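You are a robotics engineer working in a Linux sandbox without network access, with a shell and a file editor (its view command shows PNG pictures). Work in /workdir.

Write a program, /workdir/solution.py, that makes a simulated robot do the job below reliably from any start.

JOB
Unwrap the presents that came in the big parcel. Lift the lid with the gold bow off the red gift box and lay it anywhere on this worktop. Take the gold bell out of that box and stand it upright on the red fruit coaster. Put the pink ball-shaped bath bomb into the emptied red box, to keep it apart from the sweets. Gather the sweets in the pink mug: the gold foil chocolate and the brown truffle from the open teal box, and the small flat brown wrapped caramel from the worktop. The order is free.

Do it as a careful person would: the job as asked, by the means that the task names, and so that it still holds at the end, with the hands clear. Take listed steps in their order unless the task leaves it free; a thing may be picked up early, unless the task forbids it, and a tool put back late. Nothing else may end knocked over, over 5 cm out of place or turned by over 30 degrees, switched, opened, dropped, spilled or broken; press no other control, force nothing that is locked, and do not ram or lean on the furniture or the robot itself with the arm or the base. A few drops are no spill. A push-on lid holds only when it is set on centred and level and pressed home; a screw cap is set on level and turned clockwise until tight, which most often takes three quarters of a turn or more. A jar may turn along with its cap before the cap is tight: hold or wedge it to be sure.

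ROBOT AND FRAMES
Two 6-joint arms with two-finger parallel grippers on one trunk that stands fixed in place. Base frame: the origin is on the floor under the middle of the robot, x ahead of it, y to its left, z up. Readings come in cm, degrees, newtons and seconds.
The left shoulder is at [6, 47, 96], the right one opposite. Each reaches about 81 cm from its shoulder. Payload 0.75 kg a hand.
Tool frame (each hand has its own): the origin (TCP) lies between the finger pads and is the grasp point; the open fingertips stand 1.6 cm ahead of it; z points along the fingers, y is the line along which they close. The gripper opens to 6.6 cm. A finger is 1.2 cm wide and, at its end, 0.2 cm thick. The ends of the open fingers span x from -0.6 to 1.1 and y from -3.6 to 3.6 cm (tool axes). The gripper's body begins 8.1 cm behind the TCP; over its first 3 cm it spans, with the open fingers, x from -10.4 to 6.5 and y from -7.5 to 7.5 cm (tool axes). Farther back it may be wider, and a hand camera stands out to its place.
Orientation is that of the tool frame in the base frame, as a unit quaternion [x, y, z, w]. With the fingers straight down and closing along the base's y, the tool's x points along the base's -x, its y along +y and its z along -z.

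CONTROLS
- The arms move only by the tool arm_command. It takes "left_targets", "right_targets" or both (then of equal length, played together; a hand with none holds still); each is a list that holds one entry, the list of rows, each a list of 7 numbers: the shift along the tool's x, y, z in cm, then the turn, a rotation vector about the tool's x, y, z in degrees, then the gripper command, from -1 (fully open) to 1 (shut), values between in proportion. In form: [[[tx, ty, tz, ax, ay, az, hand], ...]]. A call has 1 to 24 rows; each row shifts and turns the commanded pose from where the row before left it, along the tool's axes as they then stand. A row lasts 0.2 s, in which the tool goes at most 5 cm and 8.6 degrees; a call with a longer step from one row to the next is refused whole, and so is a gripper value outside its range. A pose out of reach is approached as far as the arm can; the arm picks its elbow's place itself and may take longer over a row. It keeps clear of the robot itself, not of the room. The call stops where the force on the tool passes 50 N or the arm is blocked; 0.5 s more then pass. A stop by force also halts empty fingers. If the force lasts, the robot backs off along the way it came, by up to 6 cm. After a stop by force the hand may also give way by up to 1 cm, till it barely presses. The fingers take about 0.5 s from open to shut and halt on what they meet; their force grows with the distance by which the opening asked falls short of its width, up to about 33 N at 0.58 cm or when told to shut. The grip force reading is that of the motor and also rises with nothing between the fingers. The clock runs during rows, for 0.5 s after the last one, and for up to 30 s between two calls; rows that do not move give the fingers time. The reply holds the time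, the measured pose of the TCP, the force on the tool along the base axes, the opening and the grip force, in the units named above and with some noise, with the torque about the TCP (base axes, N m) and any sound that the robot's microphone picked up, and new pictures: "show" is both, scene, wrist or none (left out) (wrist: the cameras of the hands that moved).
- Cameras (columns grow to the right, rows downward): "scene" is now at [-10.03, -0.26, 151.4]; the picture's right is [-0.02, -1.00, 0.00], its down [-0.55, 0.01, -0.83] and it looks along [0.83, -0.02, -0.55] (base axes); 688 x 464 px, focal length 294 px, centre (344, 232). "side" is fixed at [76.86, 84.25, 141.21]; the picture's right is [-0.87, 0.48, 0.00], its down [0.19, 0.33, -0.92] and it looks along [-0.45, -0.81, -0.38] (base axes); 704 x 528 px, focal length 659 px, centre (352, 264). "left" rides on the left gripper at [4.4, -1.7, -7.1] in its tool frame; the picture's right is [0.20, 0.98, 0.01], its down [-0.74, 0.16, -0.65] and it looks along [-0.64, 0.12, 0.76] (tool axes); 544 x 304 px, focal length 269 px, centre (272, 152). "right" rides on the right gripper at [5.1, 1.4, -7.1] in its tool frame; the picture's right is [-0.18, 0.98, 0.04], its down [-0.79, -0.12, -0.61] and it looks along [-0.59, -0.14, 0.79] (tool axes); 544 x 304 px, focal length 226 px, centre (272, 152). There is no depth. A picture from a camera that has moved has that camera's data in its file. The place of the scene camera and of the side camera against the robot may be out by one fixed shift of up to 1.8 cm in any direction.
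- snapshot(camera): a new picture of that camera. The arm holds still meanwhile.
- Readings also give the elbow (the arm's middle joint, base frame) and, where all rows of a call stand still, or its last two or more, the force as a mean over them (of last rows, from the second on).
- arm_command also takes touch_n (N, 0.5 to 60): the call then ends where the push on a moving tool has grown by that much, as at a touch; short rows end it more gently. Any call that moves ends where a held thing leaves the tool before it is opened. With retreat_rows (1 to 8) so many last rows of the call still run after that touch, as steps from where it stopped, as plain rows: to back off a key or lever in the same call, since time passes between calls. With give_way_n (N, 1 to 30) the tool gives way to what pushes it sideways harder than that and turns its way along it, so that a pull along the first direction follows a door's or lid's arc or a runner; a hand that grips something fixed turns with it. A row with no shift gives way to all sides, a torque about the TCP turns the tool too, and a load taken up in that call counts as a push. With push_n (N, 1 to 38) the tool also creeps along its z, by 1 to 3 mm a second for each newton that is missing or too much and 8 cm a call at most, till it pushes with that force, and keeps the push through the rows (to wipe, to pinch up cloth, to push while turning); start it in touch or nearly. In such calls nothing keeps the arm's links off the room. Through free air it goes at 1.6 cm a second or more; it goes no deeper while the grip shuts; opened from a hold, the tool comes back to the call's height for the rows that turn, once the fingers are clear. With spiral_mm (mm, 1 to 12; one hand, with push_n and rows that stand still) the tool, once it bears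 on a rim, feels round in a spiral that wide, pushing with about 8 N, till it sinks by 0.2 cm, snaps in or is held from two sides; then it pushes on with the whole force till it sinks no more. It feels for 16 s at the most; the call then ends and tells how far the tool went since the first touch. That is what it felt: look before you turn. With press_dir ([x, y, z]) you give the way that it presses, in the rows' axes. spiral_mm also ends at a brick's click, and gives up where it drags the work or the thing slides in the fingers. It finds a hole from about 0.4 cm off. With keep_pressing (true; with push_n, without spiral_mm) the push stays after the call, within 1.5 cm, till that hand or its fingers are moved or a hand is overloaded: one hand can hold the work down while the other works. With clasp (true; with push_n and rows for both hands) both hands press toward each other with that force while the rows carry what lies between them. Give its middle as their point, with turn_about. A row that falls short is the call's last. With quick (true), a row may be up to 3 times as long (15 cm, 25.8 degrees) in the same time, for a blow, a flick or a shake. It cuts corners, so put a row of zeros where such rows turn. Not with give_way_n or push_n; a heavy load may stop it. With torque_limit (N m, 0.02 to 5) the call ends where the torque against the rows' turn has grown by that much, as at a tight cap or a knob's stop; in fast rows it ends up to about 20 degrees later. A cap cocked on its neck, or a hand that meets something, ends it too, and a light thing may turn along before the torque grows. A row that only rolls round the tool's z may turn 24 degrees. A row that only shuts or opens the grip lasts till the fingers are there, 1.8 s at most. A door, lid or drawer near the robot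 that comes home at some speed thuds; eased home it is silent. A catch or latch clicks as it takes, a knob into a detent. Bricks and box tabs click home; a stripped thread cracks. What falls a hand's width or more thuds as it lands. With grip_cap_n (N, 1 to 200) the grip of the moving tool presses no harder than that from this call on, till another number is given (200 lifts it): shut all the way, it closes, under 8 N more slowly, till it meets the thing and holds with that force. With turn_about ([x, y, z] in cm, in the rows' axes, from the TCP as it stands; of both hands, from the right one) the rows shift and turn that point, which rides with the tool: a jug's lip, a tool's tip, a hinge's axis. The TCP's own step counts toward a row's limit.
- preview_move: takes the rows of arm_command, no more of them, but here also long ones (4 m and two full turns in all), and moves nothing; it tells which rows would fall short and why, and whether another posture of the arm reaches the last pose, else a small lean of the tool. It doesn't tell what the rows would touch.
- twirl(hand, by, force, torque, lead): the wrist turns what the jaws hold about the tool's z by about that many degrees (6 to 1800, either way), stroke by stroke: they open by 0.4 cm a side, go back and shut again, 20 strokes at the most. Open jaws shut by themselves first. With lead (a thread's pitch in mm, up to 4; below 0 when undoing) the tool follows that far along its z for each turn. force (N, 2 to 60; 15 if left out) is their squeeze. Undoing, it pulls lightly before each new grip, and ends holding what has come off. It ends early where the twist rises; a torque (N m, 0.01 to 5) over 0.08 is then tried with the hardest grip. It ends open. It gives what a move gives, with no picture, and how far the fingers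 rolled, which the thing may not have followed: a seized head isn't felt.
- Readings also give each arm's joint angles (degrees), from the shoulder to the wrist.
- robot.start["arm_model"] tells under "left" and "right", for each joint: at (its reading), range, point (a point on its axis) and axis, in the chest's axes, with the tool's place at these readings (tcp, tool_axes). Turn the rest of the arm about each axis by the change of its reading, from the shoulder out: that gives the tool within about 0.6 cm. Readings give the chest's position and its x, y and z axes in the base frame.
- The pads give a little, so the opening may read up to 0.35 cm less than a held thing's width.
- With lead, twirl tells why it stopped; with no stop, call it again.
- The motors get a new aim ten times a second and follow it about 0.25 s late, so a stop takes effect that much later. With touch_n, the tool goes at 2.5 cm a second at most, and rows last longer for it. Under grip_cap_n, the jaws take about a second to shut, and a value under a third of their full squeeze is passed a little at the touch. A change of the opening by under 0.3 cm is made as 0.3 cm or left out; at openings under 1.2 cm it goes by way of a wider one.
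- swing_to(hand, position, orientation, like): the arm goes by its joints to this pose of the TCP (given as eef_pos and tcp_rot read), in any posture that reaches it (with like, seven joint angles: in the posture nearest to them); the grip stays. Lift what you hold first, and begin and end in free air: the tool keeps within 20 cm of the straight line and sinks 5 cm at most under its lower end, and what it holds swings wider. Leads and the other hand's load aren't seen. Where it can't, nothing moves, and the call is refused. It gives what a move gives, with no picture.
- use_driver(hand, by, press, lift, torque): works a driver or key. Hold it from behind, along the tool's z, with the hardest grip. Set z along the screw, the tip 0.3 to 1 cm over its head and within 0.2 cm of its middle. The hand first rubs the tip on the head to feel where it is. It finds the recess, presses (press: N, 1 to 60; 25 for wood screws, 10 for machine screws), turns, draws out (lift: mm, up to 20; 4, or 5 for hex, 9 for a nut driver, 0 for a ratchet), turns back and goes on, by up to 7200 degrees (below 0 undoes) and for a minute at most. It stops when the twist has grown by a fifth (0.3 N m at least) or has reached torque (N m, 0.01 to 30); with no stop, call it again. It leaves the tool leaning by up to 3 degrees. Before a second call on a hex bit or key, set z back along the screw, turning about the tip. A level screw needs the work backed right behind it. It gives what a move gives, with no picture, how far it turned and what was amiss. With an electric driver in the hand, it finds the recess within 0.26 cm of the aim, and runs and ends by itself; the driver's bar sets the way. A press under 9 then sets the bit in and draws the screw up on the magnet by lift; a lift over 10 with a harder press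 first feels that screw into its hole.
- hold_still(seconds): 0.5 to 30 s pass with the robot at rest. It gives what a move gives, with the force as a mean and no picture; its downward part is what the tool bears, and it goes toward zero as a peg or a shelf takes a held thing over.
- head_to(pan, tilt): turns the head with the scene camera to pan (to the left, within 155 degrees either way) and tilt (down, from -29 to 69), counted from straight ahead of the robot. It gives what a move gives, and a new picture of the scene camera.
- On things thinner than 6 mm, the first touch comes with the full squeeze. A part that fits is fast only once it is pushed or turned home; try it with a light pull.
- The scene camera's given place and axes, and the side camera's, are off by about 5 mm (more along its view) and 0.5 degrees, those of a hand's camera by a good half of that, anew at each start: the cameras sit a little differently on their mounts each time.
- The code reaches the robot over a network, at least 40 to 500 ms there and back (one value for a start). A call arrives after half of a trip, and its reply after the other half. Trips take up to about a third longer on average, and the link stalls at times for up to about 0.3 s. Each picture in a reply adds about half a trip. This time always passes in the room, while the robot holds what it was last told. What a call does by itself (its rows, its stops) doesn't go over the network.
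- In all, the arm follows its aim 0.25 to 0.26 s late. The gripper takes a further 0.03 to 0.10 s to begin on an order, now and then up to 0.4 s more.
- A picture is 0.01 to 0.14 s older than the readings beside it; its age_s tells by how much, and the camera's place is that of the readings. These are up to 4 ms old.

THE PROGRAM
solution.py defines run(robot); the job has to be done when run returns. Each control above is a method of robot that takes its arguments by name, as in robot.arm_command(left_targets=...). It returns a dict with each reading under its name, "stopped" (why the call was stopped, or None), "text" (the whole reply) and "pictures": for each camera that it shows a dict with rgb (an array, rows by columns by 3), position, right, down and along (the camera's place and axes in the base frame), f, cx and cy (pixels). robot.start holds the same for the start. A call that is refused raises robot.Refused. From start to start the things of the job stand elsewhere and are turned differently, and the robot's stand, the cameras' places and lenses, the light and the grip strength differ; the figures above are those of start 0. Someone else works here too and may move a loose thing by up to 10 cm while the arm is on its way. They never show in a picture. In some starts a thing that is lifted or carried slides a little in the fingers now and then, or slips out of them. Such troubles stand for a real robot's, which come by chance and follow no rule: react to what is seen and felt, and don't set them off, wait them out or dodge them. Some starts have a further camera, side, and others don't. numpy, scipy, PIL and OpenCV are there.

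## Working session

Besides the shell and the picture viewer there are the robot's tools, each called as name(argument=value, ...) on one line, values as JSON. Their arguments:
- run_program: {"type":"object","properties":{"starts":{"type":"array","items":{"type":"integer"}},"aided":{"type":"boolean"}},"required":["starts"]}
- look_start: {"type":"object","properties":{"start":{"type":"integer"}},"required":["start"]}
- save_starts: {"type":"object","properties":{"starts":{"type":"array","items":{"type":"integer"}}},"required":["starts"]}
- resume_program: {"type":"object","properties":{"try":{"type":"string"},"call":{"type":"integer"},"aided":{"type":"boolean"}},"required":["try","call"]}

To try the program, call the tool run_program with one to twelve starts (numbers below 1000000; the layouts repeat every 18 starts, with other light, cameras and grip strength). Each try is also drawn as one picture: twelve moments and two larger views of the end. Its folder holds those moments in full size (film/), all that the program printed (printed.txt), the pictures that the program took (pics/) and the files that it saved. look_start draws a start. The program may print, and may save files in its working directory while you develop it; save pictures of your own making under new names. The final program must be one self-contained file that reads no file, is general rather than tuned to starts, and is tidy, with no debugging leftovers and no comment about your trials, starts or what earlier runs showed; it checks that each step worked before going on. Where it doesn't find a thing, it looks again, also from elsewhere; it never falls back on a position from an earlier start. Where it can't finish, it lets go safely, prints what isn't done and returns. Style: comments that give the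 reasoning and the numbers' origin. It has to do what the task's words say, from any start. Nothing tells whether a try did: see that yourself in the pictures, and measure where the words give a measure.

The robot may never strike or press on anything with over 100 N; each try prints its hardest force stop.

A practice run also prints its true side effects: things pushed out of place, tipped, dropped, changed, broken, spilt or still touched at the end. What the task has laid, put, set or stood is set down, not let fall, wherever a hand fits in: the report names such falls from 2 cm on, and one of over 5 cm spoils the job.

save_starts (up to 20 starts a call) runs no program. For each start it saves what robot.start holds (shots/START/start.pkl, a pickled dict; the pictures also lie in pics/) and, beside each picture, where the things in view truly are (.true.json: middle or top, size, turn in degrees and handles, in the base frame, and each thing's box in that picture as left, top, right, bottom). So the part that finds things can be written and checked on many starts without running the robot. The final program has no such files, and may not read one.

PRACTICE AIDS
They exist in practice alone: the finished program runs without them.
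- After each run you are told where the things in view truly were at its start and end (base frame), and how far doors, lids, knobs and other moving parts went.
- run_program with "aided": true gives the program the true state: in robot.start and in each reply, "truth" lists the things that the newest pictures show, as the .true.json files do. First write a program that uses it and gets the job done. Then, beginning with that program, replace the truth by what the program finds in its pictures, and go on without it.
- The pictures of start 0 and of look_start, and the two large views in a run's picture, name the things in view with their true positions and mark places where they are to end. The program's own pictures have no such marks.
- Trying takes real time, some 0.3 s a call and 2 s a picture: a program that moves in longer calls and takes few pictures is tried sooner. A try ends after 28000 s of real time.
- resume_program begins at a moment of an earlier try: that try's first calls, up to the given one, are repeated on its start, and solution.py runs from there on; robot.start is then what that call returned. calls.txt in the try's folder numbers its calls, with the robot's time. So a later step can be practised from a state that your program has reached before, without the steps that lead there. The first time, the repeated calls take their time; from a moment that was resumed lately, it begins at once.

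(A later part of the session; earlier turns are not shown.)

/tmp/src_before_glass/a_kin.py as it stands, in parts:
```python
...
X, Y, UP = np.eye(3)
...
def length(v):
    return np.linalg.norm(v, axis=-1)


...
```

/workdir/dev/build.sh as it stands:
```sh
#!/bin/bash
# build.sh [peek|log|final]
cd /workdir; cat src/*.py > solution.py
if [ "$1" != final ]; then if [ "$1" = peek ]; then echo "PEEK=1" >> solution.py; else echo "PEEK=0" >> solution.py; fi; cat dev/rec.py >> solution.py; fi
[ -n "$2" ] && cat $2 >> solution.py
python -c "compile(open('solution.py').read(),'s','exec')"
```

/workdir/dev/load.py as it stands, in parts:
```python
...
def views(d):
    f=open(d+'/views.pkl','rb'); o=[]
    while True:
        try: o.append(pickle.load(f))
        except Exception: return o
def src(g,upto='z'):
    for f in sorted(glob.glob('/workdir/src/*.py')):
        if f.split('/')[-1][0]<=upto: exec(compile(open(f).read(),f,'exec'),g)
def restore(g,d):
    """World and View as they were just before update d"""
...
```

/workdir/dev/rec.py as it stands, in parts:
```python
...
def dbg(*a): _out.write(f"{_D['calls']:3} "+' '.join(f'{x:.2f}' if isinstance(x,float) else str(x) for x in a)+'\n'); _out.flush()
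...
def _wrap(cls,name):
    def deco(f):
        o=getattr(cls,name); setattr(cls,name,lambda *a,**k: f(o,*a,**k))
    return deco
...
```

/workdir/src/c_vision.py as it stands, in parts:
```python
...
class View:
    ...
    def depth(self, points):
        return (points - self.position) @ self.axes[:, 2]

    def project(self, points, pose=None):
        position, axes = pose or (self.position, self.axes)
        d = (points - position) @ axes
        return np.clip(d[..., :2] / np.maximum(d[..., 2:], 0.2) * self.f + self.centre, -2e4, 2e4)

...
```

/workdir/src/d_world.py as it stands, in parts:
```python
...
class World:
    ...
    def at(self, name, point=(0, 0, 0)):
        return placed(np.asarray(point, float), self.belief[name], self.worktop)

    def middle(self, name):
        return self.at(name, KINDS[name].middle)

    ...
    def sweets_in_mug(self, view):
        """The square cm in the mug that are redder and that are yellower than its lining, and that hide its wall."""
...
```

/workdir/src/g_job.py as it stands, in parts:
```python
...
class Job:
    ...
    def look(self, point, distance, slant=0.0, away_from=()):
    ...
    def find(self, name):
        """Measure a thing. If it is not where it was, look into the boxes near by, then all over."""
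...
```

run_program(starts=[188,189,190,191,192,193,194,195,196,197,198,199])

```text
start 188: the program ran to its end; ended at 590 s after 318 calls; force stops 0; side effects: none; picture: runs/052_start188/film.png
truly, at the start (base frame, cm): box lid middle [48.1, 13.1, 100.0], turned -89.0 degrees; fruit coaster middle [67.1, 35.2, 90.6], turned -5.0 degrees; wrapped caramel middle [33.4, 42.3, 91.4], turned 168.0 degrees; mug middle [43.1, 51.3, 95.2], turned 92.0 degrees; foil chocolate middle [42.7, 32.1, 91.7], turned -74.0 degrees; chocolate truffle middle [44.0, 28.3, 91.9], turned -74.0 degrees; bath bomb middle [47.3, -23.5, 93.5], turned -9.0 degrees; gift box middle [48.1, 13.0, 95.3], turned -89.0 degrees; tumbler middle [51.4, -46.6, 95.0], turned -94.0 degrees; gift box middle [43.4, 30.2, 93.5], turned -74.0 degrees; wooden star middle [51.2, -57.0, 91.2], turned -84.0 degrees; teaspoon middle [52.6, -71.6, 90.8], turned -83.0 degrees
truly, at the end (base frame, cm): box lid middle [46.7, -9.0, 92.5], turned -80.0 degrees; bell ornament middle [67.0, 35.4, 95.0], turned -12.0 degrees; fruit coaster middle [67.1, 35.2, 90.6], turned -5.0 degrees; wrapped caramel middle [42.9, 49.8, 94.5], turned -53.0 degrees; mug middle [43.1, 51.3, 95.2], turned 92.0 degrees; chocolate truffle middle [44.5, 48.2, 92.4], turned -58.0 degrees; bath bomb middle [47.0, 11.5, 93.9], turned 58.0 degrees; gift box middle [48.1, 13.1, 95.3], turned -90.0 degrees; tumbler middle [51.4, -46.6, 95.0], turned -94.0 degrees; gift box middle [43.4, 30.2, 93.5], turned -74.0 degrees; wooden star middle [51.2, -57.0, 91.2], turned -84.0 degrees; mug middle [58.9, 58.9, 95.3], turned -104.0 degrees
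truly, parts that move: top kitchen chest drawer slides from 0 (shut) to 585 (open) mm: 0 at the start, 0 to 0 on the way, 0 at the end; second kitchen chest drawer slides from 0 (shut) to 585 (open) mm: 0 at the start, 0 to 0 on the way, 0 at the end
caramel: stopped in row 4 (left hand): the held thing left the tool; the commanded pose is now the measured one

start 189: the program ran to its end; ended at 603 s after 305 calls; force stops 0; side effects: none; picture: runs/052_start189/film.png
truly, at the start (base frame, cm): box lid middle [41.4, 8.3, 99.9], turned -80.0 degrees; fruit coaster middle [61.4, 18.8, 90.5], turned -126.0 degrees; wrapped caramel middle [34.6, 55.9, 91.2], turned 178.0 degrees; mug middle [54.1, 33.2, 95.0], turned 2.0 degrees; foil chocolate middle [38.9, 29.5, 91.6], turned -77.0 degrees; chocolate truffle middle [40.0, 25.6, 91.8], turned -77.0 degrees; bath bomb middle [29.0, -30.4, 93.3], turned 84.0 degrees; gift box middle [41.4, 8.3, 95.1], turned -80.0 degrees; gift box middle [39.4, 27.5, 93.4], turned -77.0 degrees; wooden star middle [35.0, -62.4, 91.1], turned -91.0 degrees; big parcel middle [66.2, -42.2, 98.8], turned -91.0 degrees; teaspoon middle [35.2, -77.2, 90.7], turned -90.0 degrees; marker pen middle [57.8, 7.8, 91.2], turned -101.0 degrees; mug middle [57.6, 51.6, 95.2], turned -111.0 degrees; front packing tape middle [51.7, -12.0, 98.8], turned -91.0 degrees
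truly, at the end (base frame, cm): box lid middle [40.5, 45.0, 92.4], turned -72.0 degrees; bell ornament middle [61.1, 19.0, 94.8], turned -112.0 degrees; fruit coaster middle [61.4, 18.8, 90.5], turned -126.0 degrees; wrapped caramel middle [51.9, 33.0, 94.4], turned 9.0 degrees; mug middle [54.1, 33.2, 95.0], turned 3.0 degrees; bath bomb middle [43.2, 7.9, 93.7], turned 18.0 degrees; gift box middle [41.4, 8.2, 95.1], turned -80.0 degrees; wooden star middle [35.0, -62.4, 91.1], turned -91.0 degrees; gift box middle [39.4, 27.5, 93.4], turned -77.0 degrees; mug middle [57.6, 51.6, 95.2], turned -111.0 degrees; dish soap bottle middle [31.2, 79.2, 100.9], turned -81.0 degrees; big parcel middle [66.2, -42.2, 98.8], turned -91.0 degrees
truly, parts that move: top kitchen chest drawer slides from 0 (shut) to 585 (open) mm: 0 at the start, 0 to 0 on the way, 0 at the end; second kitchen chest drawer slides from 0 (shut) to 585 (open) mm: 0 at the start, 0 to 0 on the way, 0 at the end

start 190: the program ran to its end; ended at 584 s after 321 calls; force stops 0; side effects: none; picture: runs/052_start190/film.png
truly, at the start (base frame, cm): 
truly, at the end (base frame, cm): 
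truly, parts that move: top kitchen chest drawer slides from 0 (shut) to 585 (open) mm: 0 at the start, 0 to 0 on the way, 0 at the end; second kitchen chest drawer slides from 0 (shut) to 585 (open) mm: 0 at the start, 0 to 0 on the way, 0 at the end
bath bomb: the bath bomb is no longer where it was

start 191: the program ran to its end; ended at 511 s after 285 calls; force stops 0; side effects: none; picture: runs/052_start191/film.png
truly, at the start (base frame, cm): box lid middle [42.3, 9.8, 99.9], turned -101.0 degrees; fruit coaster middle [60.0, 19.8, 90.4], turned -97.0 degrees; wrapped caramel middle [43.1, 50.9, 91.2], turned -168.0 degrees; mug middle [49.7, 34.5, 95.0], turned -94.0 degrees; foil chocolate middle [39.9, 29.1, 91.5], turned -90.0 degrees; chocolate truffle middle [40.2, 25.1, 91.8], turned -90.0 degrees; bath bomb middle [35.3, -21.7, 93.3], turned 78.0 degrees; gift box middle [42.3, 9.8, 95.1], turned -101.0 degrees; gift box middle [40.0, 27.1, 93.4], turned -90.0 degrees; wooden star middle [37.5, -61.2, 91.1], turned -90.0 degrees; marker pen middle [58.7, 9.3, 91.1], turned -100.0 degrees; teaspoon middle [37.2, -75.9, 90.6], turned -90.0 degrees; big parcel middle [67.7, -40.6, 98.7], turned -90.0 degrees; front packing tape middle [52.8, -10.5, 98.8], turned -90.0 degrees
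truly, at the end (base frame, cm): box lid middle [36.2, 42.7, 92.4], turned -108.0 degrees; bell ornament middle [59.8, 19.9, 94.8], turned -15.0 degrees; fruit coaster middle [60.0, 19.8, 90.4], turned -97.0 degrees; wrapped caramel middle [49.5, 36.4, 94.3], turned -31.0 degrees; mug middle [49.7, 34.5, 95.0], turned -94.0 degrees; chocolate truffle middle [51.0, 37.5, 92.2], turned 125.0 degrees; bath bomb middle [42.8, 11.1, 93.8], turned 124.0 degrees; gift box middle [42.4, 9.8, 95.1], turned -101.0 degrees; tumbler middle [33.7, 63.9, 94.8], turned -98.0 degrees; wooden star middle [37.5, -61.2, 91.1], turned -90.0 degrees; gift box middle [40.0, 27.1, 93.4], turned -90.0 degrees; mug middle [57.9, 53.1, 95.2], turned -110.0 degrees; big parcel middle [67.7, -40.6, 98.7], turned -90.0 degrees; teaspoon middle [37.2, -75.9, 90.6], turned -90.0 degrees
truly, parts that move: top kitchen chest drawer slides from 0 (shut) to 585 (open) mm: 0 at the start, 0 to 0 on the way, 0 at the end; second kitchen chest drawer slides from 0 (shut) to 585 (open) mm: 0 at the start, 0 to 0 on the way, 0 at the end

start 192: the program ran to its end; ended at 610 s after 301 calls; force stops 0; side effects: none; picture: runs/052_start192/film.png
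truly, at the start (base frame, cm): box lid middle [49.9, 18.2, 101.1], turned -86.0 degrees; fruit coaster middle [63.6, 29.2, 91.7], turned -81.0 degrees; wrapped caramel middle [56.8, 56.7, 92.5], turned -137.0 degrees; mug middle [63.5, 40.5, 96.3], turned -26.0 degrees; foil chocolate middle [48.8, 38.1, 92.8], turned -97.0 degrees; chocolate truffle middle [48.7, 34.1, 93.0], turned -97.0 degrees; bath bomb middle [35.5, -23.5, 94.4], turned -92.0 degrees; gift box middle [49.9, 18.2, 96.4], turned -86.0 degrees; wooden star middle [41.3, -51.8, 92.3], turned -94.0 degrees; teaspoon middle [40.1, -66.4, 91.9], turned -93.0 degrees; gift box middle [48.8, 36.1, 94.6], turned -97.0 degrees; box lid middle [38.9, -83.7, 93.6], turned -94.0 degrees
truly, at the end (base frame, cm): box lid middle [48.1, 54.0, 93.6], turned 1.0 degrees; bell ornament middle [63.4, 29.4, 96.0], turned -99.0 degrees; fruit coaster middle [63.6, 29.2, 91.7], turned -81.0 degrees; wrapped caramel middle [62.1, 41.0, 95.8], turned 143.0 degrees; mug middle [63.5, 40.5, 96.3], turned -26.0 degrees; chocolate truffle middle [63.6, 40.6, 93.3], turned 177.0 degrees; bath bomb middle [50.3, 18.9, 94.8], turned 177.0 degrees; gift box middle [49.9, 18.2, 96.4], turned -86.0 degrees; wooden star middle [41.3, -51.8, 92.3], turned -94.0 degrees; gift box middle [48.7, 36.1, 94.6], turned -97.0 degrees; bag of sugar middle [44.6, 71.3, 98.2], turned -123.0 degrees; teaspoon middle [40.1, -66.4, 91.9], turned -93.0 degrees
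truly, parts that move: top kitchen chest drawer slides from 0 (shut) to 585 (open) mm: 0 at the start, 0 to 0 on the way, 0 at the end; second kitchen chest drawer slides from 0 (shut) to 585 (open) mm: 0 at the start, 0 to 0 on the way, 0 at the end

start 193: the program ran to its end; ended at 675 s after 310 calls; force stops 0; side effects: none; picture: runs/052_start193/film.png
truly, at the start (base frame, cm): 
truly, at the end (base frame, cm): 
truly, parts that move: top kitchen chest drawer slides from 0 (shut) to 585 (open) mm: 0 at the start, 0 to 0 on the way, 0 at the end

start 194: the program ran to its end; ended at 564 s after 320 calls; force stops 0; side effects: none; picture: runs/052_start194/film.png
truly, at the start (base frame, cm): box lid middle [40.9, 9.3, 99.6], turned -91.0 degrees; fruit coaster middle [56.7, 17.2, 90.2], turned 74.0 degrees; wrapped caramel middle [33.4, 44.4, 91.0], turned 61.0 degrees; mug middle [52.7, 29.8, 94.8], turned -48.0 degrees; foil chocolate middle [39.7, 29.8, 91.3], turned -103.0 degrees; chocolate truffle middle [39.1, 25.9, 91.5], turned -103.0 degrees; bath bomb middle [42.2, -25.1, 92.9], turned -39.0 degrees; gift box middle [40.9, 9.3, 94.9], turned -91.0 degrees; wooden star middle [38.7, -60.5, 90.8], turned -76.0 degrees; gift box middle [39.4, 27.9, 93.1], turned -103.0 degrees; big parcel middle [64.5, -42.8, 98.5], turned -92.0 degrees; lid middle [47.3, 54.3, 113.1], turned 50.0 degrees; teaspoon middle [32.6, -76.9, 90.4], turned -92.0 degrees; juice carton middle [47.3, 54.3, 101.7], turned 50.0 degrees; marker pen middle [57.4, 7.4, 90.9], turned -103.0 degrees; front packing tape middle [50.8, -12.2, 98.5], turned -92.0 degrees
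truly, at the end (base frame, cm): box lid middle [35.3, -13.1, 92.1], turned -77.0 degrees; bell ornament middle [56.6, 17.5, 94.6], turned -137.0 degrees; fruit coaster middle [56.7, 17.2, 90.2], turned 74.0 degrees; wrapped caramel middle [59.0, 33.2, 94.3], turned -1.0 degrees; mug middle [60.2, 32.2, 94.8], turned -47.0 degrees; chocolate truffle middle [58.7, 34.0, 91.8], turned 151.0 degrees; bath bomb middle [44.0, 8.9, 93.4], turned -165.0 degrees; gift box middle [41.0, 9.3, 94.9], turned -91.0 degrees; lid middle [47.3, 54.3, 113.1], turned 50.0 degrees; juice carton middle [47.3, 54.3, 101.7], turned 50.0 degrees; tumbler middle [32.8, 66.2, 94.7], turned 90.0 degrees; wooden star middle [38.7, -60.5, 90.8], turned -76.0 degrees; gift box middle [39.4, 27.9, 93.1], turned -103.0 degrees; mug middle [58.4, 51.2, 94.9], turned -112.0 degrees; big parcel middle [64.5, -42.8, 98.5], turned -92.0 degrees
truly, parts that move: top kitchen chest drawer slides from 0 (shut) to 585 (open) mm: 0 at the start, 0 to 0 on the way, 0 at the end; second kitchen chest drawer slides from 0 (shut) to 585 (open) mm: 0 at the start, 0 to 0 on the way, 0 at the end

start 195: the program ran to its end; ended at 835 s after 446 calls; force stops 0; side effects: none; picture: runs/052_start195/film.png
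truly, at the start (base frame, cm): box lid middle [52.3, 4.9, 100.5], turned -85.0 degrees; fruit coaster middle [64.7, 18.8, 91.0], turned -99.0 degrees; wrapped caramel middle [50.4, 39.2, 91.8], turned 91.0 degrees; mug middle [69.2, 32.4, 95.6], turned -77.0 degrees; foil chocolate middle [52.4, 25.3, 92.1], turned -95.0 degrees; chocolate truffle middle [52.3, 21.3, 92.4], turned -95.0 degrees; bath bomb middle [45.4, -36.3, 93.6], turned -137.0 degrees; gift box middle [52.3, 4.9, 95.7], turned -85.0 degrees; wooden star middle [43.1, -65.1, 91.6], turned -94.0 degrees; gift box middle [52.4, 23.3, 94.0], turned -95.0 degrees
truly, at the end (base frame, cm): box lid middle [45.2, -13.2, 93.0], turned -56.0 degrees; bell ornament middle [64.6, 18.9, 95.4], turned -93.0 degrees; fruit coaster middle [64.7, 18.8, 91.0], turned -99.0 degrees; wrapped caramel middle [68.7, 34.2, 94.9], turned -70.0 degrees; mug middle [69.2, 32.4, 95.6], turned -77.0 degrees; chocolate truffle middle [70.2, 35.4, 92.8], turned 31.0 degrees; bath bomb middle [52.4, 3.6, 94.2], turned 66.0 degrees; gift box middle [52.4, 4.9, 95.7], turned -86.0 degrees; plastic cup middle [58.9, 52.5, 99.2], turned 65.0 degrees; wooden star middle [43.1, -65.1, 91.6], turned -94.0 degrees; gift box middle [52.4, 23.3, 94.0], turned -95.0 degrees
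truly, parts that move: top kitchen chest drawer slides from 0 (shut) to 585 (open) mm: 0 at the start, 0 to 0 on the way, 0 at the end; second kitchen chest drawer slides from 0 (shut) to 585 (open) mm: 0 at the start, 0 to 0 on the way, 0 at the end
foil chocolate: the foil chocolate is not in its place
foil chocolate: the foil chocolate was not found
foil chocolate: the foil chocolate was not found
Not done: bringing the foil chocolate to the mug.

start 196: the program ran to its end; ended at 505 s after 273 calls; force stops 0; side effects: none; picture: runs/052_start196/film.png
truly, at the start (base frame, cm): box lid middle [38.8, 3.6, 101.1], turned -105.0 degrees; fruit coaster middle [52.9, 16.0, 91.7], turned -71.0 degrees; wrapped caramel middle [36.9, 44.9, 92.4], turned 140.0 degrees; mug middle [54.7, 30.5, 96.2], turned -112.0 degrees; foil chocolate middle [37.8, 22.7, 92.8], turned -98.0 degrees; chocolate truffle middle [37.5, 18.8, 93.0], turned -98.0 degrees; bath bomb middle [45.2, -28.7, 94.1], turned -118.0 degrees; gift box middle [38.8, 3.6, 96.3], turned -105.0 degrees; gift box middle [37.6, 20.7, 94.6], turned -98.0 degrees; wooden star middle [35.5, -67.7, 92.3], turned -90.0 degrees; big parcel middle [65.7, -47.0, 100.0], turned -90.0 degrees; front packing tape middle [50.8, -17.0, 100.0], turned -90.0 degrees; marker pen middle [56.7, 2.8, 92.4], turned -100.0 degrees; lid middle [68.5, 26.4, 103.5], turned -4.0 degrees
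truly, at the end (base frame, cm): box lid middle [36.6, 39.1, 93.6], turned -90.0 degrees; bell ornament middle [52.9, 16.0, 96.0], turned -33.0 degrees; fruit coaster middle [52.9, 16.0, 91.7], turned -71.0 degrees; wrapped caramel middle [55.1, 32.4, 95.5], turned -49.0 degrees; mug middle [54.7, 30.5, 96.2], turned -112.0 degrees; chocolate truffle middle [57.1, 32.8, 93.3], turned -153.0 degrees; bath bomb middle [40.1, 5.2, 94.5], turned 83.0 degrees; gift box middle [38.8, 3.6, 96.3], turned -105.0 degrees; wooden star middle [35.5, -67.7, 92.3], turned -90.0 degrees; mug middle [55.9, 46.6, 96.4], turned -110.0 degrees; gift box middle [37.6, 20.8, 94.6], turned -98.0 degrees; big parcel middle [65.7, -47.0, 100.0], turned -90.0 degrees; front packing tape middle [50.8, -17.0, 100.0], turned -90.0 degrees
truly, parts that move: top kitchen chest drawer slides from 0 (shut) to 585 (open) mm: 0 at the start, 0 to 0 on the way, 0 at the end; second kitchen chest drawer slides from 0 (shut) to 585 (open) mm: 0 at the start, 0 to 0 on the way, 0 at the end

start 197: the program ran to its end; ended at 587 s after 311 calls; force stops 0; side effects: none; picture: runs/052_start197/film.png
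truly, at the start (base frame, cm): box lid middle [43.6, 8.4, 100.9], turned -102.0 degrees; fruit coaster middle [66.2, 24.5, 91.5], turned 61.0 degrees; wrapped caramel middle [40.6, 35.1, 92.3], turned -84.0 degrees; mug middle [54.6, 36.9, 96.1], turned -63.0 degrees; foil chocolate middle [40.6, 27.2, 92.6], turned -97.0 degrees; chocolate truffle middle [40.4, 23.2, 92.8], turned -97.0 degrees; bath bomb middle [32.6, -25.5, 94.2], turned 135.0 degrees; gift box middle [43.5, 8.4, 96.2], turned -102.0 degrees; lid middle [47.9, -53.3, 103.3], turned -175.0 degrees; cocoa tin middle [47.9, -53.3, 97.6], turned -175.0 degrees; gift box middle [40.5, 25.2, 94.4], turned -97.0 degrees; wooden star middle [41.0, -62.9, 92.2], turned -88.0 degrees; marker pen middle [59.7, 8.3, 92.2], turned -98.0 degrees; teaspoon middle [41.2, -77.6, 91.7], turned -88.0 degrees; big parcel middle [70.5, -41.2, 99.8], turned -88.0 degrees; front packing tape middle [54.5, -11.7, 99.8], turned -88.0 degrees
truly, at the end (base frame, cm): box lid middle [37.7, 47.1, 93.4], turned -89.0 degrees; bell ornament middle [66.3, 24.8, 95.8], turned -11.0 degrees; fruit coaster middle [66.2, 24.5, 91.5], turned 61.0 degrees; wrapped caramel middle [53.8, 38.4, 95.6], turned 147.0 degrees; mug middle [54.6, 36.9, 96.1], turned -63.0 degrees; chocolate truffle middle [53.0, 40.1, 93.1], turned 85.0 degrees; bath bomb middle [45.6, 11.2, 94.7], turned -128.0 degrees; gift box middle [43.6, 8.4, 96.2], turned -102.0 degrees; lid middle [47.9, -53.3, 103.3], turned -175.0 degrees; cocoa tin middle [47.9, -53.3, 97.6], turned -175.0 degrees; wooden star middle [41.0, -62.9, 92.2], turned -88.0 degrees; gift box middle [40.5, 25.2, 94.4], turned -97.0 degrees; mug middle [57.4, 52.1, 96.2], turned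 -108.0 degrees
truly, parts that move: top kitchen chest drawer slides from 0 (shut) to 585 (open) mm: 0 at the start, 0 to 0 on the way, 0 at the end; second kitchen chest drawer slides from 0 (shut) to 585 (open) mm: 0 at the start, 0 to 0 on the way, 0 at the end

start 198: the program ran to its end; ended at 543 s after 294 calls; force stops 0; side effects: none; picture: runs/052_start198/film.png
truly, at the start (base frame, cm): box lid middle [45.7, -4.2, 101.0], turned -82.0 degrees; fruit coaster middle [62.4, 4.2, 91.6], turned 60.0 degrees; wrapped caramel middle [44.5, 35.5, 92.3], turned 161.0 degrees; mug middle [55.1, 23.5, 96.1], turned -103.0 degrees; foil chocolate middle [43.2, 14.6, 92.7], turned -76.0 degrees; chocolate truffle middle [44.4, 10.8, 92.9], turned -76.0 degrees; bath bomb middle [43.9, -38.2, 94.4], turned 148.0 degrees; gift box middle [45.7, -4.2, 96.2], turned -82.0 degrees; front packing tape middle [56.7, -24.9, 99.9], turned -90.0 degrees; mug middle [61.4, 38.8, 96.3], turned -110.0 degrees; gift box middle [43.8, 12.7, 94.5], turned -76.0 degrees
truly, at the end (base frame, cm): box lid middle [39.7, -23.2, 93.5], turned -92.0 degrees; bell ornament middle [61.8, 4.4, 95.9], turned -40.0 degrees; fruit coaster middle [62.4, 4.2, 91.6], turned 60.0 degrees; wrapped caramel middle [55.2, 25.4, 95.4], turned -35.0 degrees; mug middle [55.1, 23.5, 96.1], turned -103.0 degrees; chocolate truffle middle [56.8, 26.5, 93.2], turned -9.0 degrees; bath bomb middle [46.8, -2.6, 94.8], turned -102.0 degrees; gift box middle [45.8, -3.9, 96.2], turned -82.0 degrees; bag of sugar middle [36.9, -62.0, 98.4], turned -180.0 degrees; mug middle [61.4, 38.8, 96.3], turned -110.0 degrees; front packing tape middle [56.7, -24.9, 99.9],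 turned -90.0 degrees; wooden star middle [41.7, -75.6, 92.2], turned -90.0 degrees
truly, parts that move: top kitchen chest drawer slides from 0 (shut) to 585 (open) mm: 0 at the start, 0 to 0 on the way, 0 at the end; second kitchen chest drawer slides from 0 (shut) to 585 (open) mm: 0 at the start, 0 to 0 on the way, 0 at the end

start 199: the program ran to its end; ended at 519 s after 291 calls; force stops 0; side effects: none; picture: runs/052_start199/film.png
truly, at the start (base frame, cm): box lid middle [43.7, -0.3, 101.1], turned -103.0 degrees; fruit coaster middle [64.0, 25.5, 91.7], turned 22.0 degrees; wrapped caramel middle [36.2, 27.3, 92.4], turned 84.0 degrees; mug middle [39.0, 38.2, 96.2], turned -173.0 degrees; foil chocolate middle [39.4, 19.5, 92.8], turned -100.0 degrees; chocolate truffle middle [39.0, 15.5, 93.0], turned -100.0 degrees; bath bomb middle [44.2, -31.6, 94.4], turned 177.0 degrees; gift box middle [43.7, -0.4, 96.3], turned -103.0 degrees; tumbler middle [44.1, -60.0, 96.4], turned 135.0 degrees; gift box middle [39.2, 17.5, 94.6], turned -100.0 degrees; wooden star middle [49.6, -71.1, 92.3], turned -83.0 degrees; front packing tape middle [58.5, -19.0, 100.0], turned -83.0 degrees
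truly, at the end (base frame, cm): box lid middle [42.2, -17.8, 93.6], turned -99.0 degrees; bell ornament middle [63.7, 25.8, 96.0], turned -65.0 degrees; fruit coaster middle [64.0, 25.5, 91.7], turned 22.0 degrees; wrapped caramel middle [40.6, 38.4, 95.8], turned 40.0 degrees; mug middle [39.0, 38.2, 96.2], turned -173.0 degrees; chocolate truffle middle [40.8, 37.1, 93.3], turned 86.0 degrees; bath bomb middle [45.3, -1.0, 94.8], turned -9.0 degrees; gift box middle [43.7, -0.3, 96.3], turned -103.0 degrees; tumbler middle [44.1, -60.0, 96.4], turned 135.0 degrees; mug middle [55.8, 44.8, 96.4], turned -103.0 degrees; gift box middle [39.2, 17.5, 94.6], turned -100.0 degrees; wooden star middle [49.6, -71.1, 92.3], turned -83.0 degrees; front packing tape middle [58.5, -19.0, 100.0], turned -83.0 degrees
truly, parts that move: top kitchen chest drawer slides from 0 (shut) to 585 (open) mm: 0 at the start, 0 to 0 on the way, 0 at the end; second kitchen chest drawer slides from 0 (shut) to 585 (open) mm: 0 at the start, 0 to 0 on the way, 0 at the end
caramel: the caramel is no longer where it was
```

```bash
cd /workdir; ls runs/052_start195/pics | grep png | head -40 | tr '\n' ' '; sed -n 28,110p runs/052_start195/calls.txt | grep -n -i snapshot | cut -c1-100; cat dev/mont.py dev/sw.py dev/mugs.py
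```

```text
000_left.png 000_right.png 000_scene.png 000_side.png 004_scene.png 006_right.png 009_right.png 011_right.png 014_right.png 018_left.png 020_left.png 023_left.png 025_left.png 028_left.png 030_left.png 033_left.png 035_left.png 036_scene.png 038_left.png 041_left.png 043_left.png 049_left.png 053_left.png 065_scene.png 071_scene.png 077_left.png 080_left.png 081_scene.png 083_left.png 085_left.png 089_left.png 095_left.png 098_left.png 109_scene.png 114_scene.png 119_left.png 122_left.png 123_scene.png 125_left.png 127_scene.png 1:28 79.4 s snapshot
2:29 80.2 s snapshot
4:31 83.4 s snapshot
6:33 86.7 s snapshot
8:35 90.8 s snapshot
13:40 97.6 s snapshot
16:43 100.2 s snapshot
25:52 115.5 s snapshot
31:58 121.4 s snapshot
36:63 131.2 s snapshot
38:65 135.5 s snapshot
39:66 135.7 s snapshot
41:68 139.8 s snapshot
43:70 142.8 s snapshot
46:73 151.3 s snapshot
51:78 159.6 s snapshot
54:81 162.0 s snapshot
63:90 177.3 s snapshot
68:95 181.7 s snapshot
73:100 189.8 s snapshot
75:102 194.9 s snapshot
76:103 195.0 s snapshot
78:105 199.7 s snapshot
82:109 209.1 s snapshot
import sys,cv2,numpy as np,glob
# usage: mont.py out cols scale files...   (hand pictures are shown turned by 180 degrees)
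out,cols,sc=sys.argv[1],int(sys.argv[2]),float(sys.argv[3]); ims=[]
for f in sys.argv[4:]:
    im=cv2.imread(f)
    if im.shape[:2]==(304,544): im=im[::-1,::-1]
    im=(255*(im/255.)**.8).astype(np.uint8)
    k=min(544*sc/im.shape[1],304*sc/im.shape[0]); im=cv2.resize(im,None,fx=k,fy=k,interpolation=cv2.INTER_AREA if k<1 else cv2.INTER_CUBIC)
    o=np.zeros((int(304*sc)+2,int(544*sc)+2,3),np.uint8); o[:im.shape[0],:im.shape[1]]=im
    p=f.split('/'); cv2.putText(o,(p[1].split('start')[-1]+' ' if len(p)>2 else '')+p[-1][:-4],(3,14),0,.45,(0,255,0),1); ims.append(o)
while len(ims)%cols: ims.append(ims[0]*0)
cv2.imwrite(out,np.vstack([np.hstack(ims[i:i+cols]) for i in range(0,len(ims),cols)]))
# margins of the mug check
import glob,re,numpy as np
o=[]
for f in sorted(glob.glob('/workdir/runs/0[2-9]*/out.txt')):
    if int(f.split('/')[-2][:3])<28: continue
    p=np.zeros(3); e=''
    for l in open(f):
        if 'ERRAND' in l: e=l.split()[2]
        if 'SWEETS' in l:
            v=np.array(re.findall(r'\[(.*)\]',l)[0].split(),float)
            if len(v)==3: o.append((round(float(np.maximum(v-p,0)@[1,1,.5]),1),f.split('/')[-2],l.split()[1],e,(v-p).round(1))); p=v
for x in sorted(o,key=lambda x:x[0])[:14]: print(*x)
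print(len(o))
# the looks into the mug after each sweet, and the last look at bell and bomb; mugs.py run-globs
import sys; sys.path.insert(0,'/workdir/dev')
from load import *
src(globals()); rows=[]
for r in sorted(sum([glob.glob('/workdir/runs/'+a) for a in sys.argv[1:]],[])):
    V=views(r); row=[]
    for d in [d for d in V if d['tag']=='inmug'][-4:]:
        W,v=restore(globals(),d); p=W.at('mug',3*UP); uv=v.project(p); k=120/(10*v.f/v.depth(p))
        row.append(cv2.warpAffine(v.rgb[...,::-1],np.array([[k,0,60-k*uv[0]],[0,k,60-k*uv[1]]]),(120,120),flags=cv2.INTER_CUBIC))
    im=np.hstack((row+[np.zeros((120,120,3),np.uint8)]*4)[:4]); cv2.putText(im,r.split('start')[1],(2,14),0,.5,(0,255,0),2); rows.append(im)
rows+=[rows[0]*0]*(-len(rows)%3)
cv2.imwrite('/tmp/m.png',np.vstack([np.hstack(rows[i:i+3]) for i in range(0,len(rows),3)]))
```

```bash
cd /workdir && python dev/mont.py /tmp/m.png 3 1.1 runs/052_start195/pics/{077_left,080_left,098_left,114_scene,119_left,122_left}.png; ls runs/052_start195/pics | grep png | tail -n +41 | tr '\n' ' '; python dev/sw.py
```

```text
129_right.png 131_right.png 133_right.png 136_right.png 138_right.png 140_right.png 144_left.png 146_left.png 148_left.png 150_left.png 153_left.png 156_left.png 158_left.png 161_left.png 163_left.png 167_left.png 170_left.png 172_left.png 175_scene.png 177_right.png 179_right.png 181_right.png 183_right.png 187_left.png 189_left.png 191_left.png 193_left.png 195_left.png 197_left.png 200_left.png 202_left.png 204_left.png 206_left.png 208_left.png 211_left.png 214_left.png 217_left.png 221_left.png 223_left.png 225_left.png 227_left.png 229_scene.png 232_left.png 234_left.png 236_left.png 242_left.png 245_left.png 255_scene.png 262_scene.png 268_left.png 270_left.png 271_scene.png 273_left.png 275_left.png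 280_left.png 283_left.png 310_right.png 311_scene.png 315_left.png 317_left.png 319_left.png 324_left.png 328_left.png 337_scene.png 350_left.png 351_scene.png 353_left.png 357_right.png 360_right.png 365_right.png 369_right.png 388_scene.png 393_left.png 395_left.png 397_left.png 402_left.png 405_left.png 416_scene.png 432_left.png 433_scene.png 435_left.png 437_scene.png 439_right.png 441_right.png 443_right.png 445_right.png 447_right.png 449_right.png 452_left.png 454_left.png 456_left.png 458_left.png 461_scene.png 463_right.png 465_right.png 467_right.png 469_right.png 472_left.png 474_left.png 476_left.png 478_left.png 480_left.png 482_left.png 0.2 048_start37 view50 caramel [-0.9  0.2 -0.9]
0.3 048_start38 view62 caramel [-0.8  0.3  0.1]
1.0 048_start37 view31 foil [0.4 0.5 0.2]
1.1 048_start42 view22 truffle [0.3 0.  1.5]
1.7 048_start38 view52 caramel [ 0.5 -0.1  2.5]
2.3 046_start173 view33 foil [ 2.3  0.1 -0. ]
2.7 028_start136 view33 foil [0.8 1.9 0. ]
2.7 031_start148 view23 truffle [2.2 0.  1. ]
3.3 031_start140 view33 foil [0.6 2.3 0.9]
3.5 031_start138 view23 truffle [3.5 0.  0. ]
3.6 039_start154 view33 foil [-3.   3.3  0.6]
3.8 039_start157 view33 foil [0.5 3.  0.6]
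3.8 046_start180 view23 truffle [3.2 0.  1.2]
4.0 039_start153 view23 truffle [4. 0. 0.]
200
```

View /tmp/m.png

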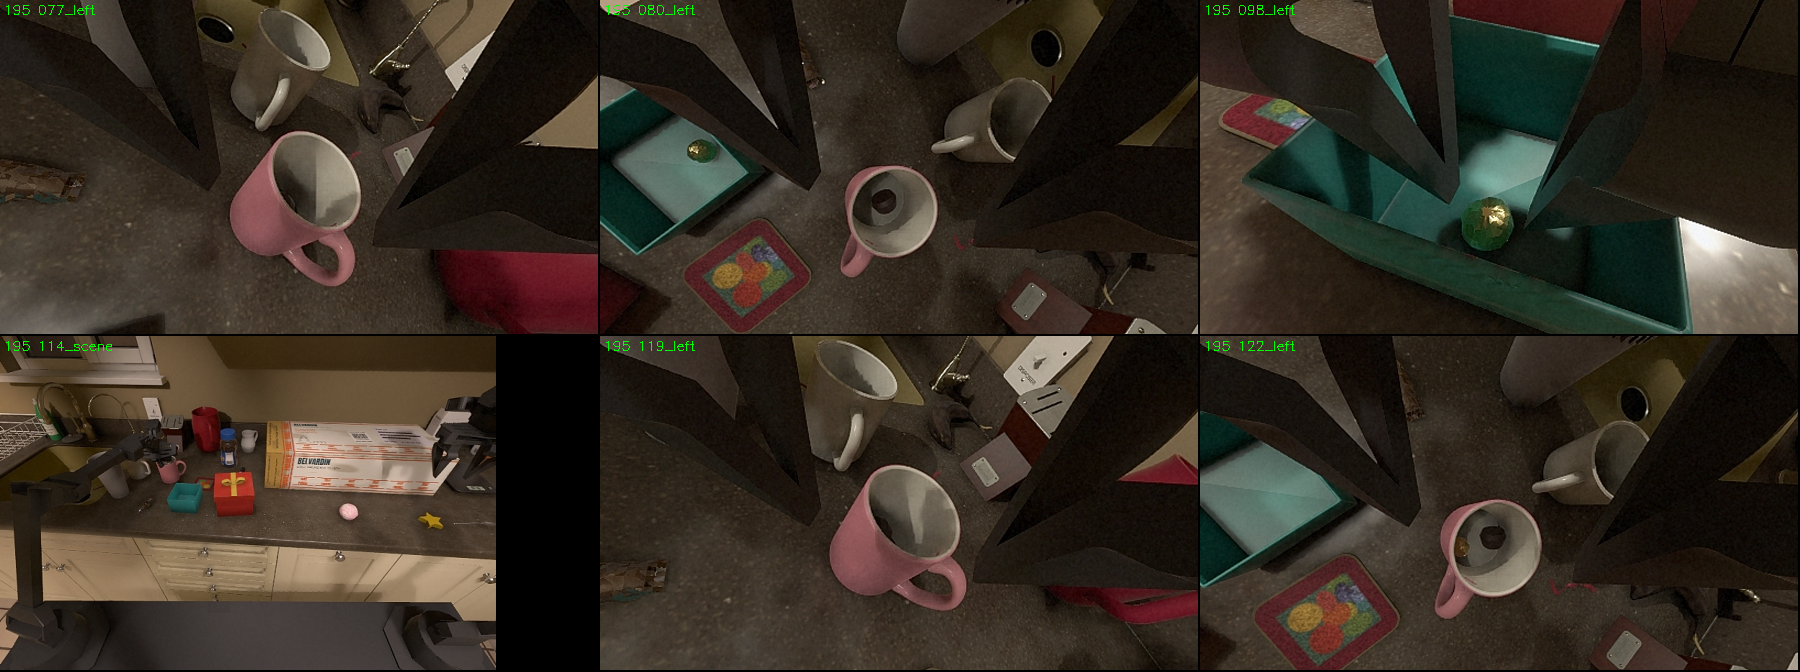

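```bash
cd /workdir && cat > dev/x_mug.py <<'E'

# ---- development only: three looks into the mug at every stage
_D['leave']=('lid','bell','bath bomb')
def _three(J,tag):
    W=J.world; sights=[]
    for k in range(3):
        pt=W.middle('mug'); v=J.look(pt,21,0,sights); s=(pt-v.position)/length(pt-v.position); sights.append(s)
        dbg('LOOK',tag,k,s,float(length(pt-v.position)),W.sweets_in_mug(v))
@_wrap(Job,'check')
def _(o,J,e):
    o(J,e); _three(J,e.name); return True
@_wrap(Job,'take_stock')
def _(o,J):
    o(J); J.find('mug'); _three(J,'empty')
E
dev/build.sh log dev/x_mug.py
```

```text
(no output)
```

run_program(starts=[195,173,136,148], aided=true)

```text
start 195: the program ran to its end; ended at 430 s after 202 calls; force stops 0; side effects: none; picture: runs/053_start195/film.png
truly, at the start (base frame, cm): box lid middle [52.3, 4.9, 100.5], turned -85.0 degrees; fruit coaster middle [64.7, 18.8, 91.0], turned -99.0 degrees; wrapped caramel middle [50.4, 39.2, 91.8], turned 91.0 degrees; mug middle [69.2, 32.4, 95.6], turned -77.0 degrees; foil chocolate middle [52.4, 25.3, 92.1], turned -95.0 degrees; chocolate truffle middle [52.3, 21.3, 92.4], turned -95.0 degrees; bath bomb middle [45.4, -36.3, 93.6], turned -137.0 degrees; gift box middle [52.3, 4.9, 95.7], turned -85.0 degrees; wooden star middle [43.1, -65.1, 91.6], turned -94.0 degrees; gift box middle [52.4, 23.3, 94.0], turned -95.0 degrees
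truly, at the end (base frame, cm): box lid middle [52.3, 4.9, 100.5], turned -85.0 degrees; fruit coaster middle [64.7, 18.8, 91.0], turned -99.0 degrees; wrapped caramel middle [68.4, 34.1, 94.9], turned -7.0 degrees; mug middle [69.2, 32.3, 95.6], turned -77.0 degrees; foil chocolate middle [70.9, 33.8, 92.4], turned -104.0 degrees; chocolate truffle middle [67.4, 35.1, 92.7], turned -160.0 degrees; bath bomb middle [45.4, -36.3, 93.6], turned -137.0 degrees; gift box middle [52.3, 4.9, 95.7], turned -85.0 degrees; plastic cup middle [58.9, 52.5, 99.2], turned 65.0 degrees; wooden star middle [43.1, -65.1, 91.6], turned -94.0 degrees; gift box middle [52.3, 23.3, 94.0], turned -95.0 degrees
truly, parts that move: top kitchen chest drawer slides from 0 (shut) to 585 (open) mm: 0 at the start, 0 to 0 on the way, 0 at the end; second kitchen chest drawer slides from 0 (shut) to 585 (open) mm: 0 at the start, 0 to 0 on the way, 0 at the end
caramel: the mug is no longer where it was

start 173: the program ran to its end; ended at 388 s after 185 calls; force stops 0; side effects: none; picture: runs/053_start173/film.png
truly, at the start (base frame, cm): box lid middle [42.3, 9.8, 99.9], turned -101.0 degrees; fruit coaster middle [60.0, 19.8, 90.4], turned -97.0 degrees; wrapped caramel middle [43.1, 50.9, 91.2], turned -168.0 degrees; mug middle [49.7, 34.5, 95.0], turned -94.0 degrees; foil chocolate middle [39.9, 29.1, 91.5], turned -90.0 degrees; chocolate truffle middle [40.2, 25.1, 91.8], turned -90.0 degrees; bath bomb middle [35.3, -21.7, 93.3], turned 78.0 degrees; gift box middle [42.3, 9.8, 95.1], turned -101.0 degrees; gift box middle [40.0, 27.1, 93.4], turned -90.0 degrees; wooden star middle [37.5, -61.2, 91.1], turned -90.0 degrees; teaspoon middle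 [37.2, -75.9, 90.6], turned -90.0 degrees; big parcel middle [67.7, -40.6, 98.7], turned -90.0 degrees; tumbler middle [33.7, 63.9, 94.8], turned -98.0 degrees; marker pen middle [58.7, 9.3, 91.1], turned -100.0 degrees; tumbler middle [66.4, 36.0, 94.8], turned -50.0 degrees; mug middle [57.9, 53.1, 95.2], turned -110.0 degrees
truly, at the end (base frame, cm): box lid middle [42.3, 9.8, 99.9], turned -101.0 degrees; fruit coaster middle [60.0, 19.8, 90.4], turned -97.0 degrees; wrapped caramel middle [49.4, 36.3, 94.3], turned -8.0 degrees; mug middle [49.7, 34.5, 95.0], turned -94.0 degrees; foil chocolate middle [47.9, 37.1, 91.8], turned 100.0 degrees; chocolate truffle middle [51.2, 36.9, 92.1], turned 49.0 degrees; bath bomb middle [35.3, -21.7, 93.3], turned 78.0 degrees; gift box middle [42.3, 9.8, 95.1], turned -101.0 degrees; tumbler middle [33.7, 63.9, 94.8], turned -98.0 degrees; wooden star middle [37.5, -61.2, 91.1], turned -90.0 degrees; gift box middle [39.9, 27.1, 93.4], turned -90.0 degrees; mug middle [57.9, 53.1, 95.2], turned -110.0 degrees; big parcel middle [67.7, -40.6, 98.7], turned -90.0 degrees; teaspoon middle [37.2, -75.9, 90.6], turned -90.0 degrees
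truly, parts that move: top kitchen chest drawer slides from 0 (shut) to 585 (open) mm: 0 at the start, 0 to 0 on the way, 0 at the end; second kitchen chest drawer slides from 0 (shut) to 585 (open) mm: 0 at the start, 0 to 0 on the way, 0 at the end

start 136: the program ran to its end; ended at 329 s after 170 calls; force stops 0; side effects: none; picture: runs/053_start136/film.png
truly, at the start (base frame, cm): 
truly, at the end (base frame, cm): 
truly, parts that move: top kitchen chest drawer slides from 0 (shut) to 585 (open) mm: 0 at the start, 0 to 0 on the way, 0 at the end

start 148: the program ran to its end; ended at 375 s after 198 calls; force stops 0; side effects: none; picture: runs/053_start148/film.png
truly, at the start (base frame, cm): 
truly, at the end (base frame, cm): 
truly, parts that move: top kitchen chest drawer slides from 0 (shut) to 585 (open) mm: 0 at the start, 0 to 0 on the way, 0 at the end
foil chocolate: stopped in row 8 (left hand): the held thing left the tool; the commanded pose is now the measured one
```

```bash
cd /workdir && for s in 195 173 136 148; do echo == $s; grep LOOK runs/053_start$s/out.txt | cut -c10-; done; cat dev/load.py; cat > dev/mugs2.py <<'E'
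import sys; sys.path.insert(0,'/workdir/dev')
from load import *
src(globals()); rows=[]
for r in sorted(sum([glob.glob('/workdir/runs/'+a) for a in sys.argv[1:]],[])):
    V=views(r); row=[]
    for d in [d for d in V if d['tag']=='inmug']:
        W,v=restore(globals(),d); p=W.at('mug',6*UP); uv=v.project(p); k=110/(10*v.f/v.depth(p))
        row.append(cv2.warpAffine(v.rgb[...,::-1],np.array([[k,0,55-k*uv[0]],[0,k,55-k*uv[1]]]),(110,110),flags=cv2.INTER_CUBIC))
    im=np.hstack((row+[np.zeros((110,110,3),np.uint8)]*15)[:15]); cv2.putText(im,r.split('start')[1],(2,14),0,.5,(0,255,0),2); rows.append(im)
cv2.imwrite('/tmp/m.png',np.vstack(rows))
E
python dev/mugs2.py '053_*'
```

```text
== 195
empty 0 [ 0.18 -0.01 -0.98] 24.04 [0.03 0.   5.38]
empty 1 [ 0.23  0.21 -0.95] 20.66 [0.42 0.   2.67]
empty 2 [ 0.23 -0.28 -0.93] 20.64 [0.87 0.   5.72]
truffle 0 [ 0.22 -0.1  -0.97] 21.60 [9.23 0.   7.71]
truffle 1 [ 0.22  0.22 -0.95] 21.50 [7.94 0.   5.21]
truffle 2 [ 0.22 -0.22 -0.95] 21.51 [6.51 0.   2.55]
foil chocolate 0 [ 0.22 -0.1  -0.97] 21.03 [16.99  4.57  7.67]
foil chocolate 1 [ 0.22  0.23 -0.95] 21.20 [11.32  3.25  7.64]
foil chocolate 2 [ 0.24 -0.25 -0.94] 21.14 [18.34  4.13  8.73]
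caramel 0 [ 0.24 -0.08 -0.97] 21.12 [32.23  2.36  8.71]
caramel 1 [ 0.2   0.19 -0.96] 21.18 [28.9   2.77 17.7 ]
caramel 2 [ 0.23 -0.24 -0.94] 21.07 [24.14  1.6  15.52]
== 173
empty 0 [ 0.06  0.06 -1.  ] 20.65 [0. 0. 0.]
empty 1 [ 0.26 -0.11 -0.96] 20.42 [1.2  0.   1.18]
empty 2 [-0.18  0.07 -0.98] 20.58 [0.43 0.09 0.95]
truffle 0 [ 0.04  0.06 -1.  ] 20.80 [4.63 0.   0.  ]
truffle 1 [ 0.23 -0.16 -0.96] 20.70 [9.22 0.   3.11]
truffle 2 [-0.08  0.2  -0.98] 20.83 [4.94 0.   0.7 ]
foil chocolate 0 [ 0.01  0.05 -1.  ] 20.87 [8.87 3.37 0.13]
foil chocolate 1 [ 0.23 -0.16 -0.96] 20.58 [11.98  0.24  2.76]
foil chocolate 2 [ 0.07  0.26 -0.96] 21.05 [10.13  2.77  1.15]
caramel 0 [ 0.02  0.02 -1.  ] 20.84 [24.79  2.71  8.59]
caramel 1 [ 0.25 -0.09 -0.96] 20.68 [21.44  1.04  7.83]
caramel 2 [ 0.01  0.26 -0.96] 20.91 [28.57  3.18 13.19]
== 136
empty 0 [ 0.15  0.02 -0.99] 20.51 [1.25 0.   0.28]
empty 1 [ 0.1  -0.11 -0.99] 20.53 [0.58 0.   0.91]
empty 2 [ 0.25  0.22 -0.94] 20.23 [0.72 0.   1.09]
truffle 0 [ 0.17  0.03 -0.99] 20.26 [12.36  0.    1.21]
truffle 1 [ 0.1  -0.1  -0.99] 20.48 [9.65 0.   1.5 ]
truffle 2 [ 0.25  0.24 -0.94] 20.47 [8.96 0.   2.66]
foil chocolate 0 [ 0.16  0.02 -0.99] 20.62 [15.1   5.47  1.05]
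foil chocolate 1 [ 0.11 -0.1  -0.99] 20.27 [16.16  5.32  2.22]
foil chocolate 2 [ 0.24  0.25 -0.94] 20.40 [11.47  0.14  2.21]
caramel 0 [ 0.15  0.02 -0.99] 20.24 [31.07  5.06  8.65]
caramel 1 [ 0.12 -0.05 -0.99] 20.24 [31.57  5.03 12.57]
caramel 2 [ 0.22  0.26 -0.94] 20.16 [16.69  0.4  12.52]
== 148
empty 0 [ 0.05  0.08 -1.  ] 20.42 [0.37 0.   0.35]
empty 1 [ 0.37 -0.07 -0.93] 20.35 [0.82 0.   3.94]
empty 2 [-0.13  0.05 -0.99] 20.45 [0.45 0.   0.18]
truffle 0 [ 0.05  0.1  -0.99] 22.99 [2.43 0.17 0.54]
truffle 1 [ 0.39 -0.04 -0.92] 20.92 [4.98 0.   1.86]
truffle 2 [ 0.01 -0.22 -0.98] 20.95 [2.83 0.   1.06]
foil chocolate 0 [ 0.03  0.07 -1.  ] 23.25 [7.15 2.6  1.31]
foil chocolate 1 [ 0.2   0.12 -0.97] 23.48 [5.97 1.91 0.65]
foil chocolate 2 [ 0.09 -0.26 -0.96] 20.59 [5.24 1.2  1.77]
caramel 0 [ 0.03  0.06 -1.  ] 23.23 [18.08  0.62 17.67]
caramel 1 [ 0.22  0.14 -0.96] 22.97 [16.38  0.57 17.1 ]
caramel 2 [ 0.06 -0.26 -0.96] 20.86 [16.87  0.76  4.64]
import pickle,glob,sys
def views(d):
    f=open(d+'/views.pkl','rb'); o=[]
    while True:
        try: o.append(pickle.load(f))
        except Exception: return o
def src(g,upto='z'):
    for f in sorted(glob.glob('/workdir/src/*.py')):
        if f.split('/')[-1][0]<=upto: exec(compile(open(f).read(),f,'exec'),g)
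def restore(g,d):
    """World and View as they were just before update d"""
    import types,copy,numpy as np
    W=g['World'].__new__(g['World']); W.belief=g['Belief'](); W.belief.__dict__.update(copy.deepcopy(d['belief']))
    W.standing=set(d['standing']); W.casts=d['casts']; W.clutter=g['Clutter'](); W.clutter.set_heights(d['heights'].astype(int)); W.clutter.free=W.clutter.open=d['free']; W.rejected=[]; W.glimpses={}
    W.arms={}
    v=g['View'].__new__(g['View']); v.__dict__.update(d['view']); v.belief=W.belief; v.postures={}
    for s,(q,gap,l) in d['postures'].items():
        if l: L=g['Load'].__new__(g['Load']); L.__dict__.update(l); l=L
        v.postures[s]=(q,gap,l); a=g['Arm'].__new__(g['Arm']); a.side,a.belief,a.motors,a.gap,a.load,a.lens=s,W.belief,q,gap,l,d['lens'][s]; W.arms[s]=a
    v.smooth=g['blurred'](v.rgb,0.8); v.wobble=np.zeros(6); v.masks={}; v.glimpses={}; v.refresh(); v.T=d['T']; W.enter(v)
    return W,v
```

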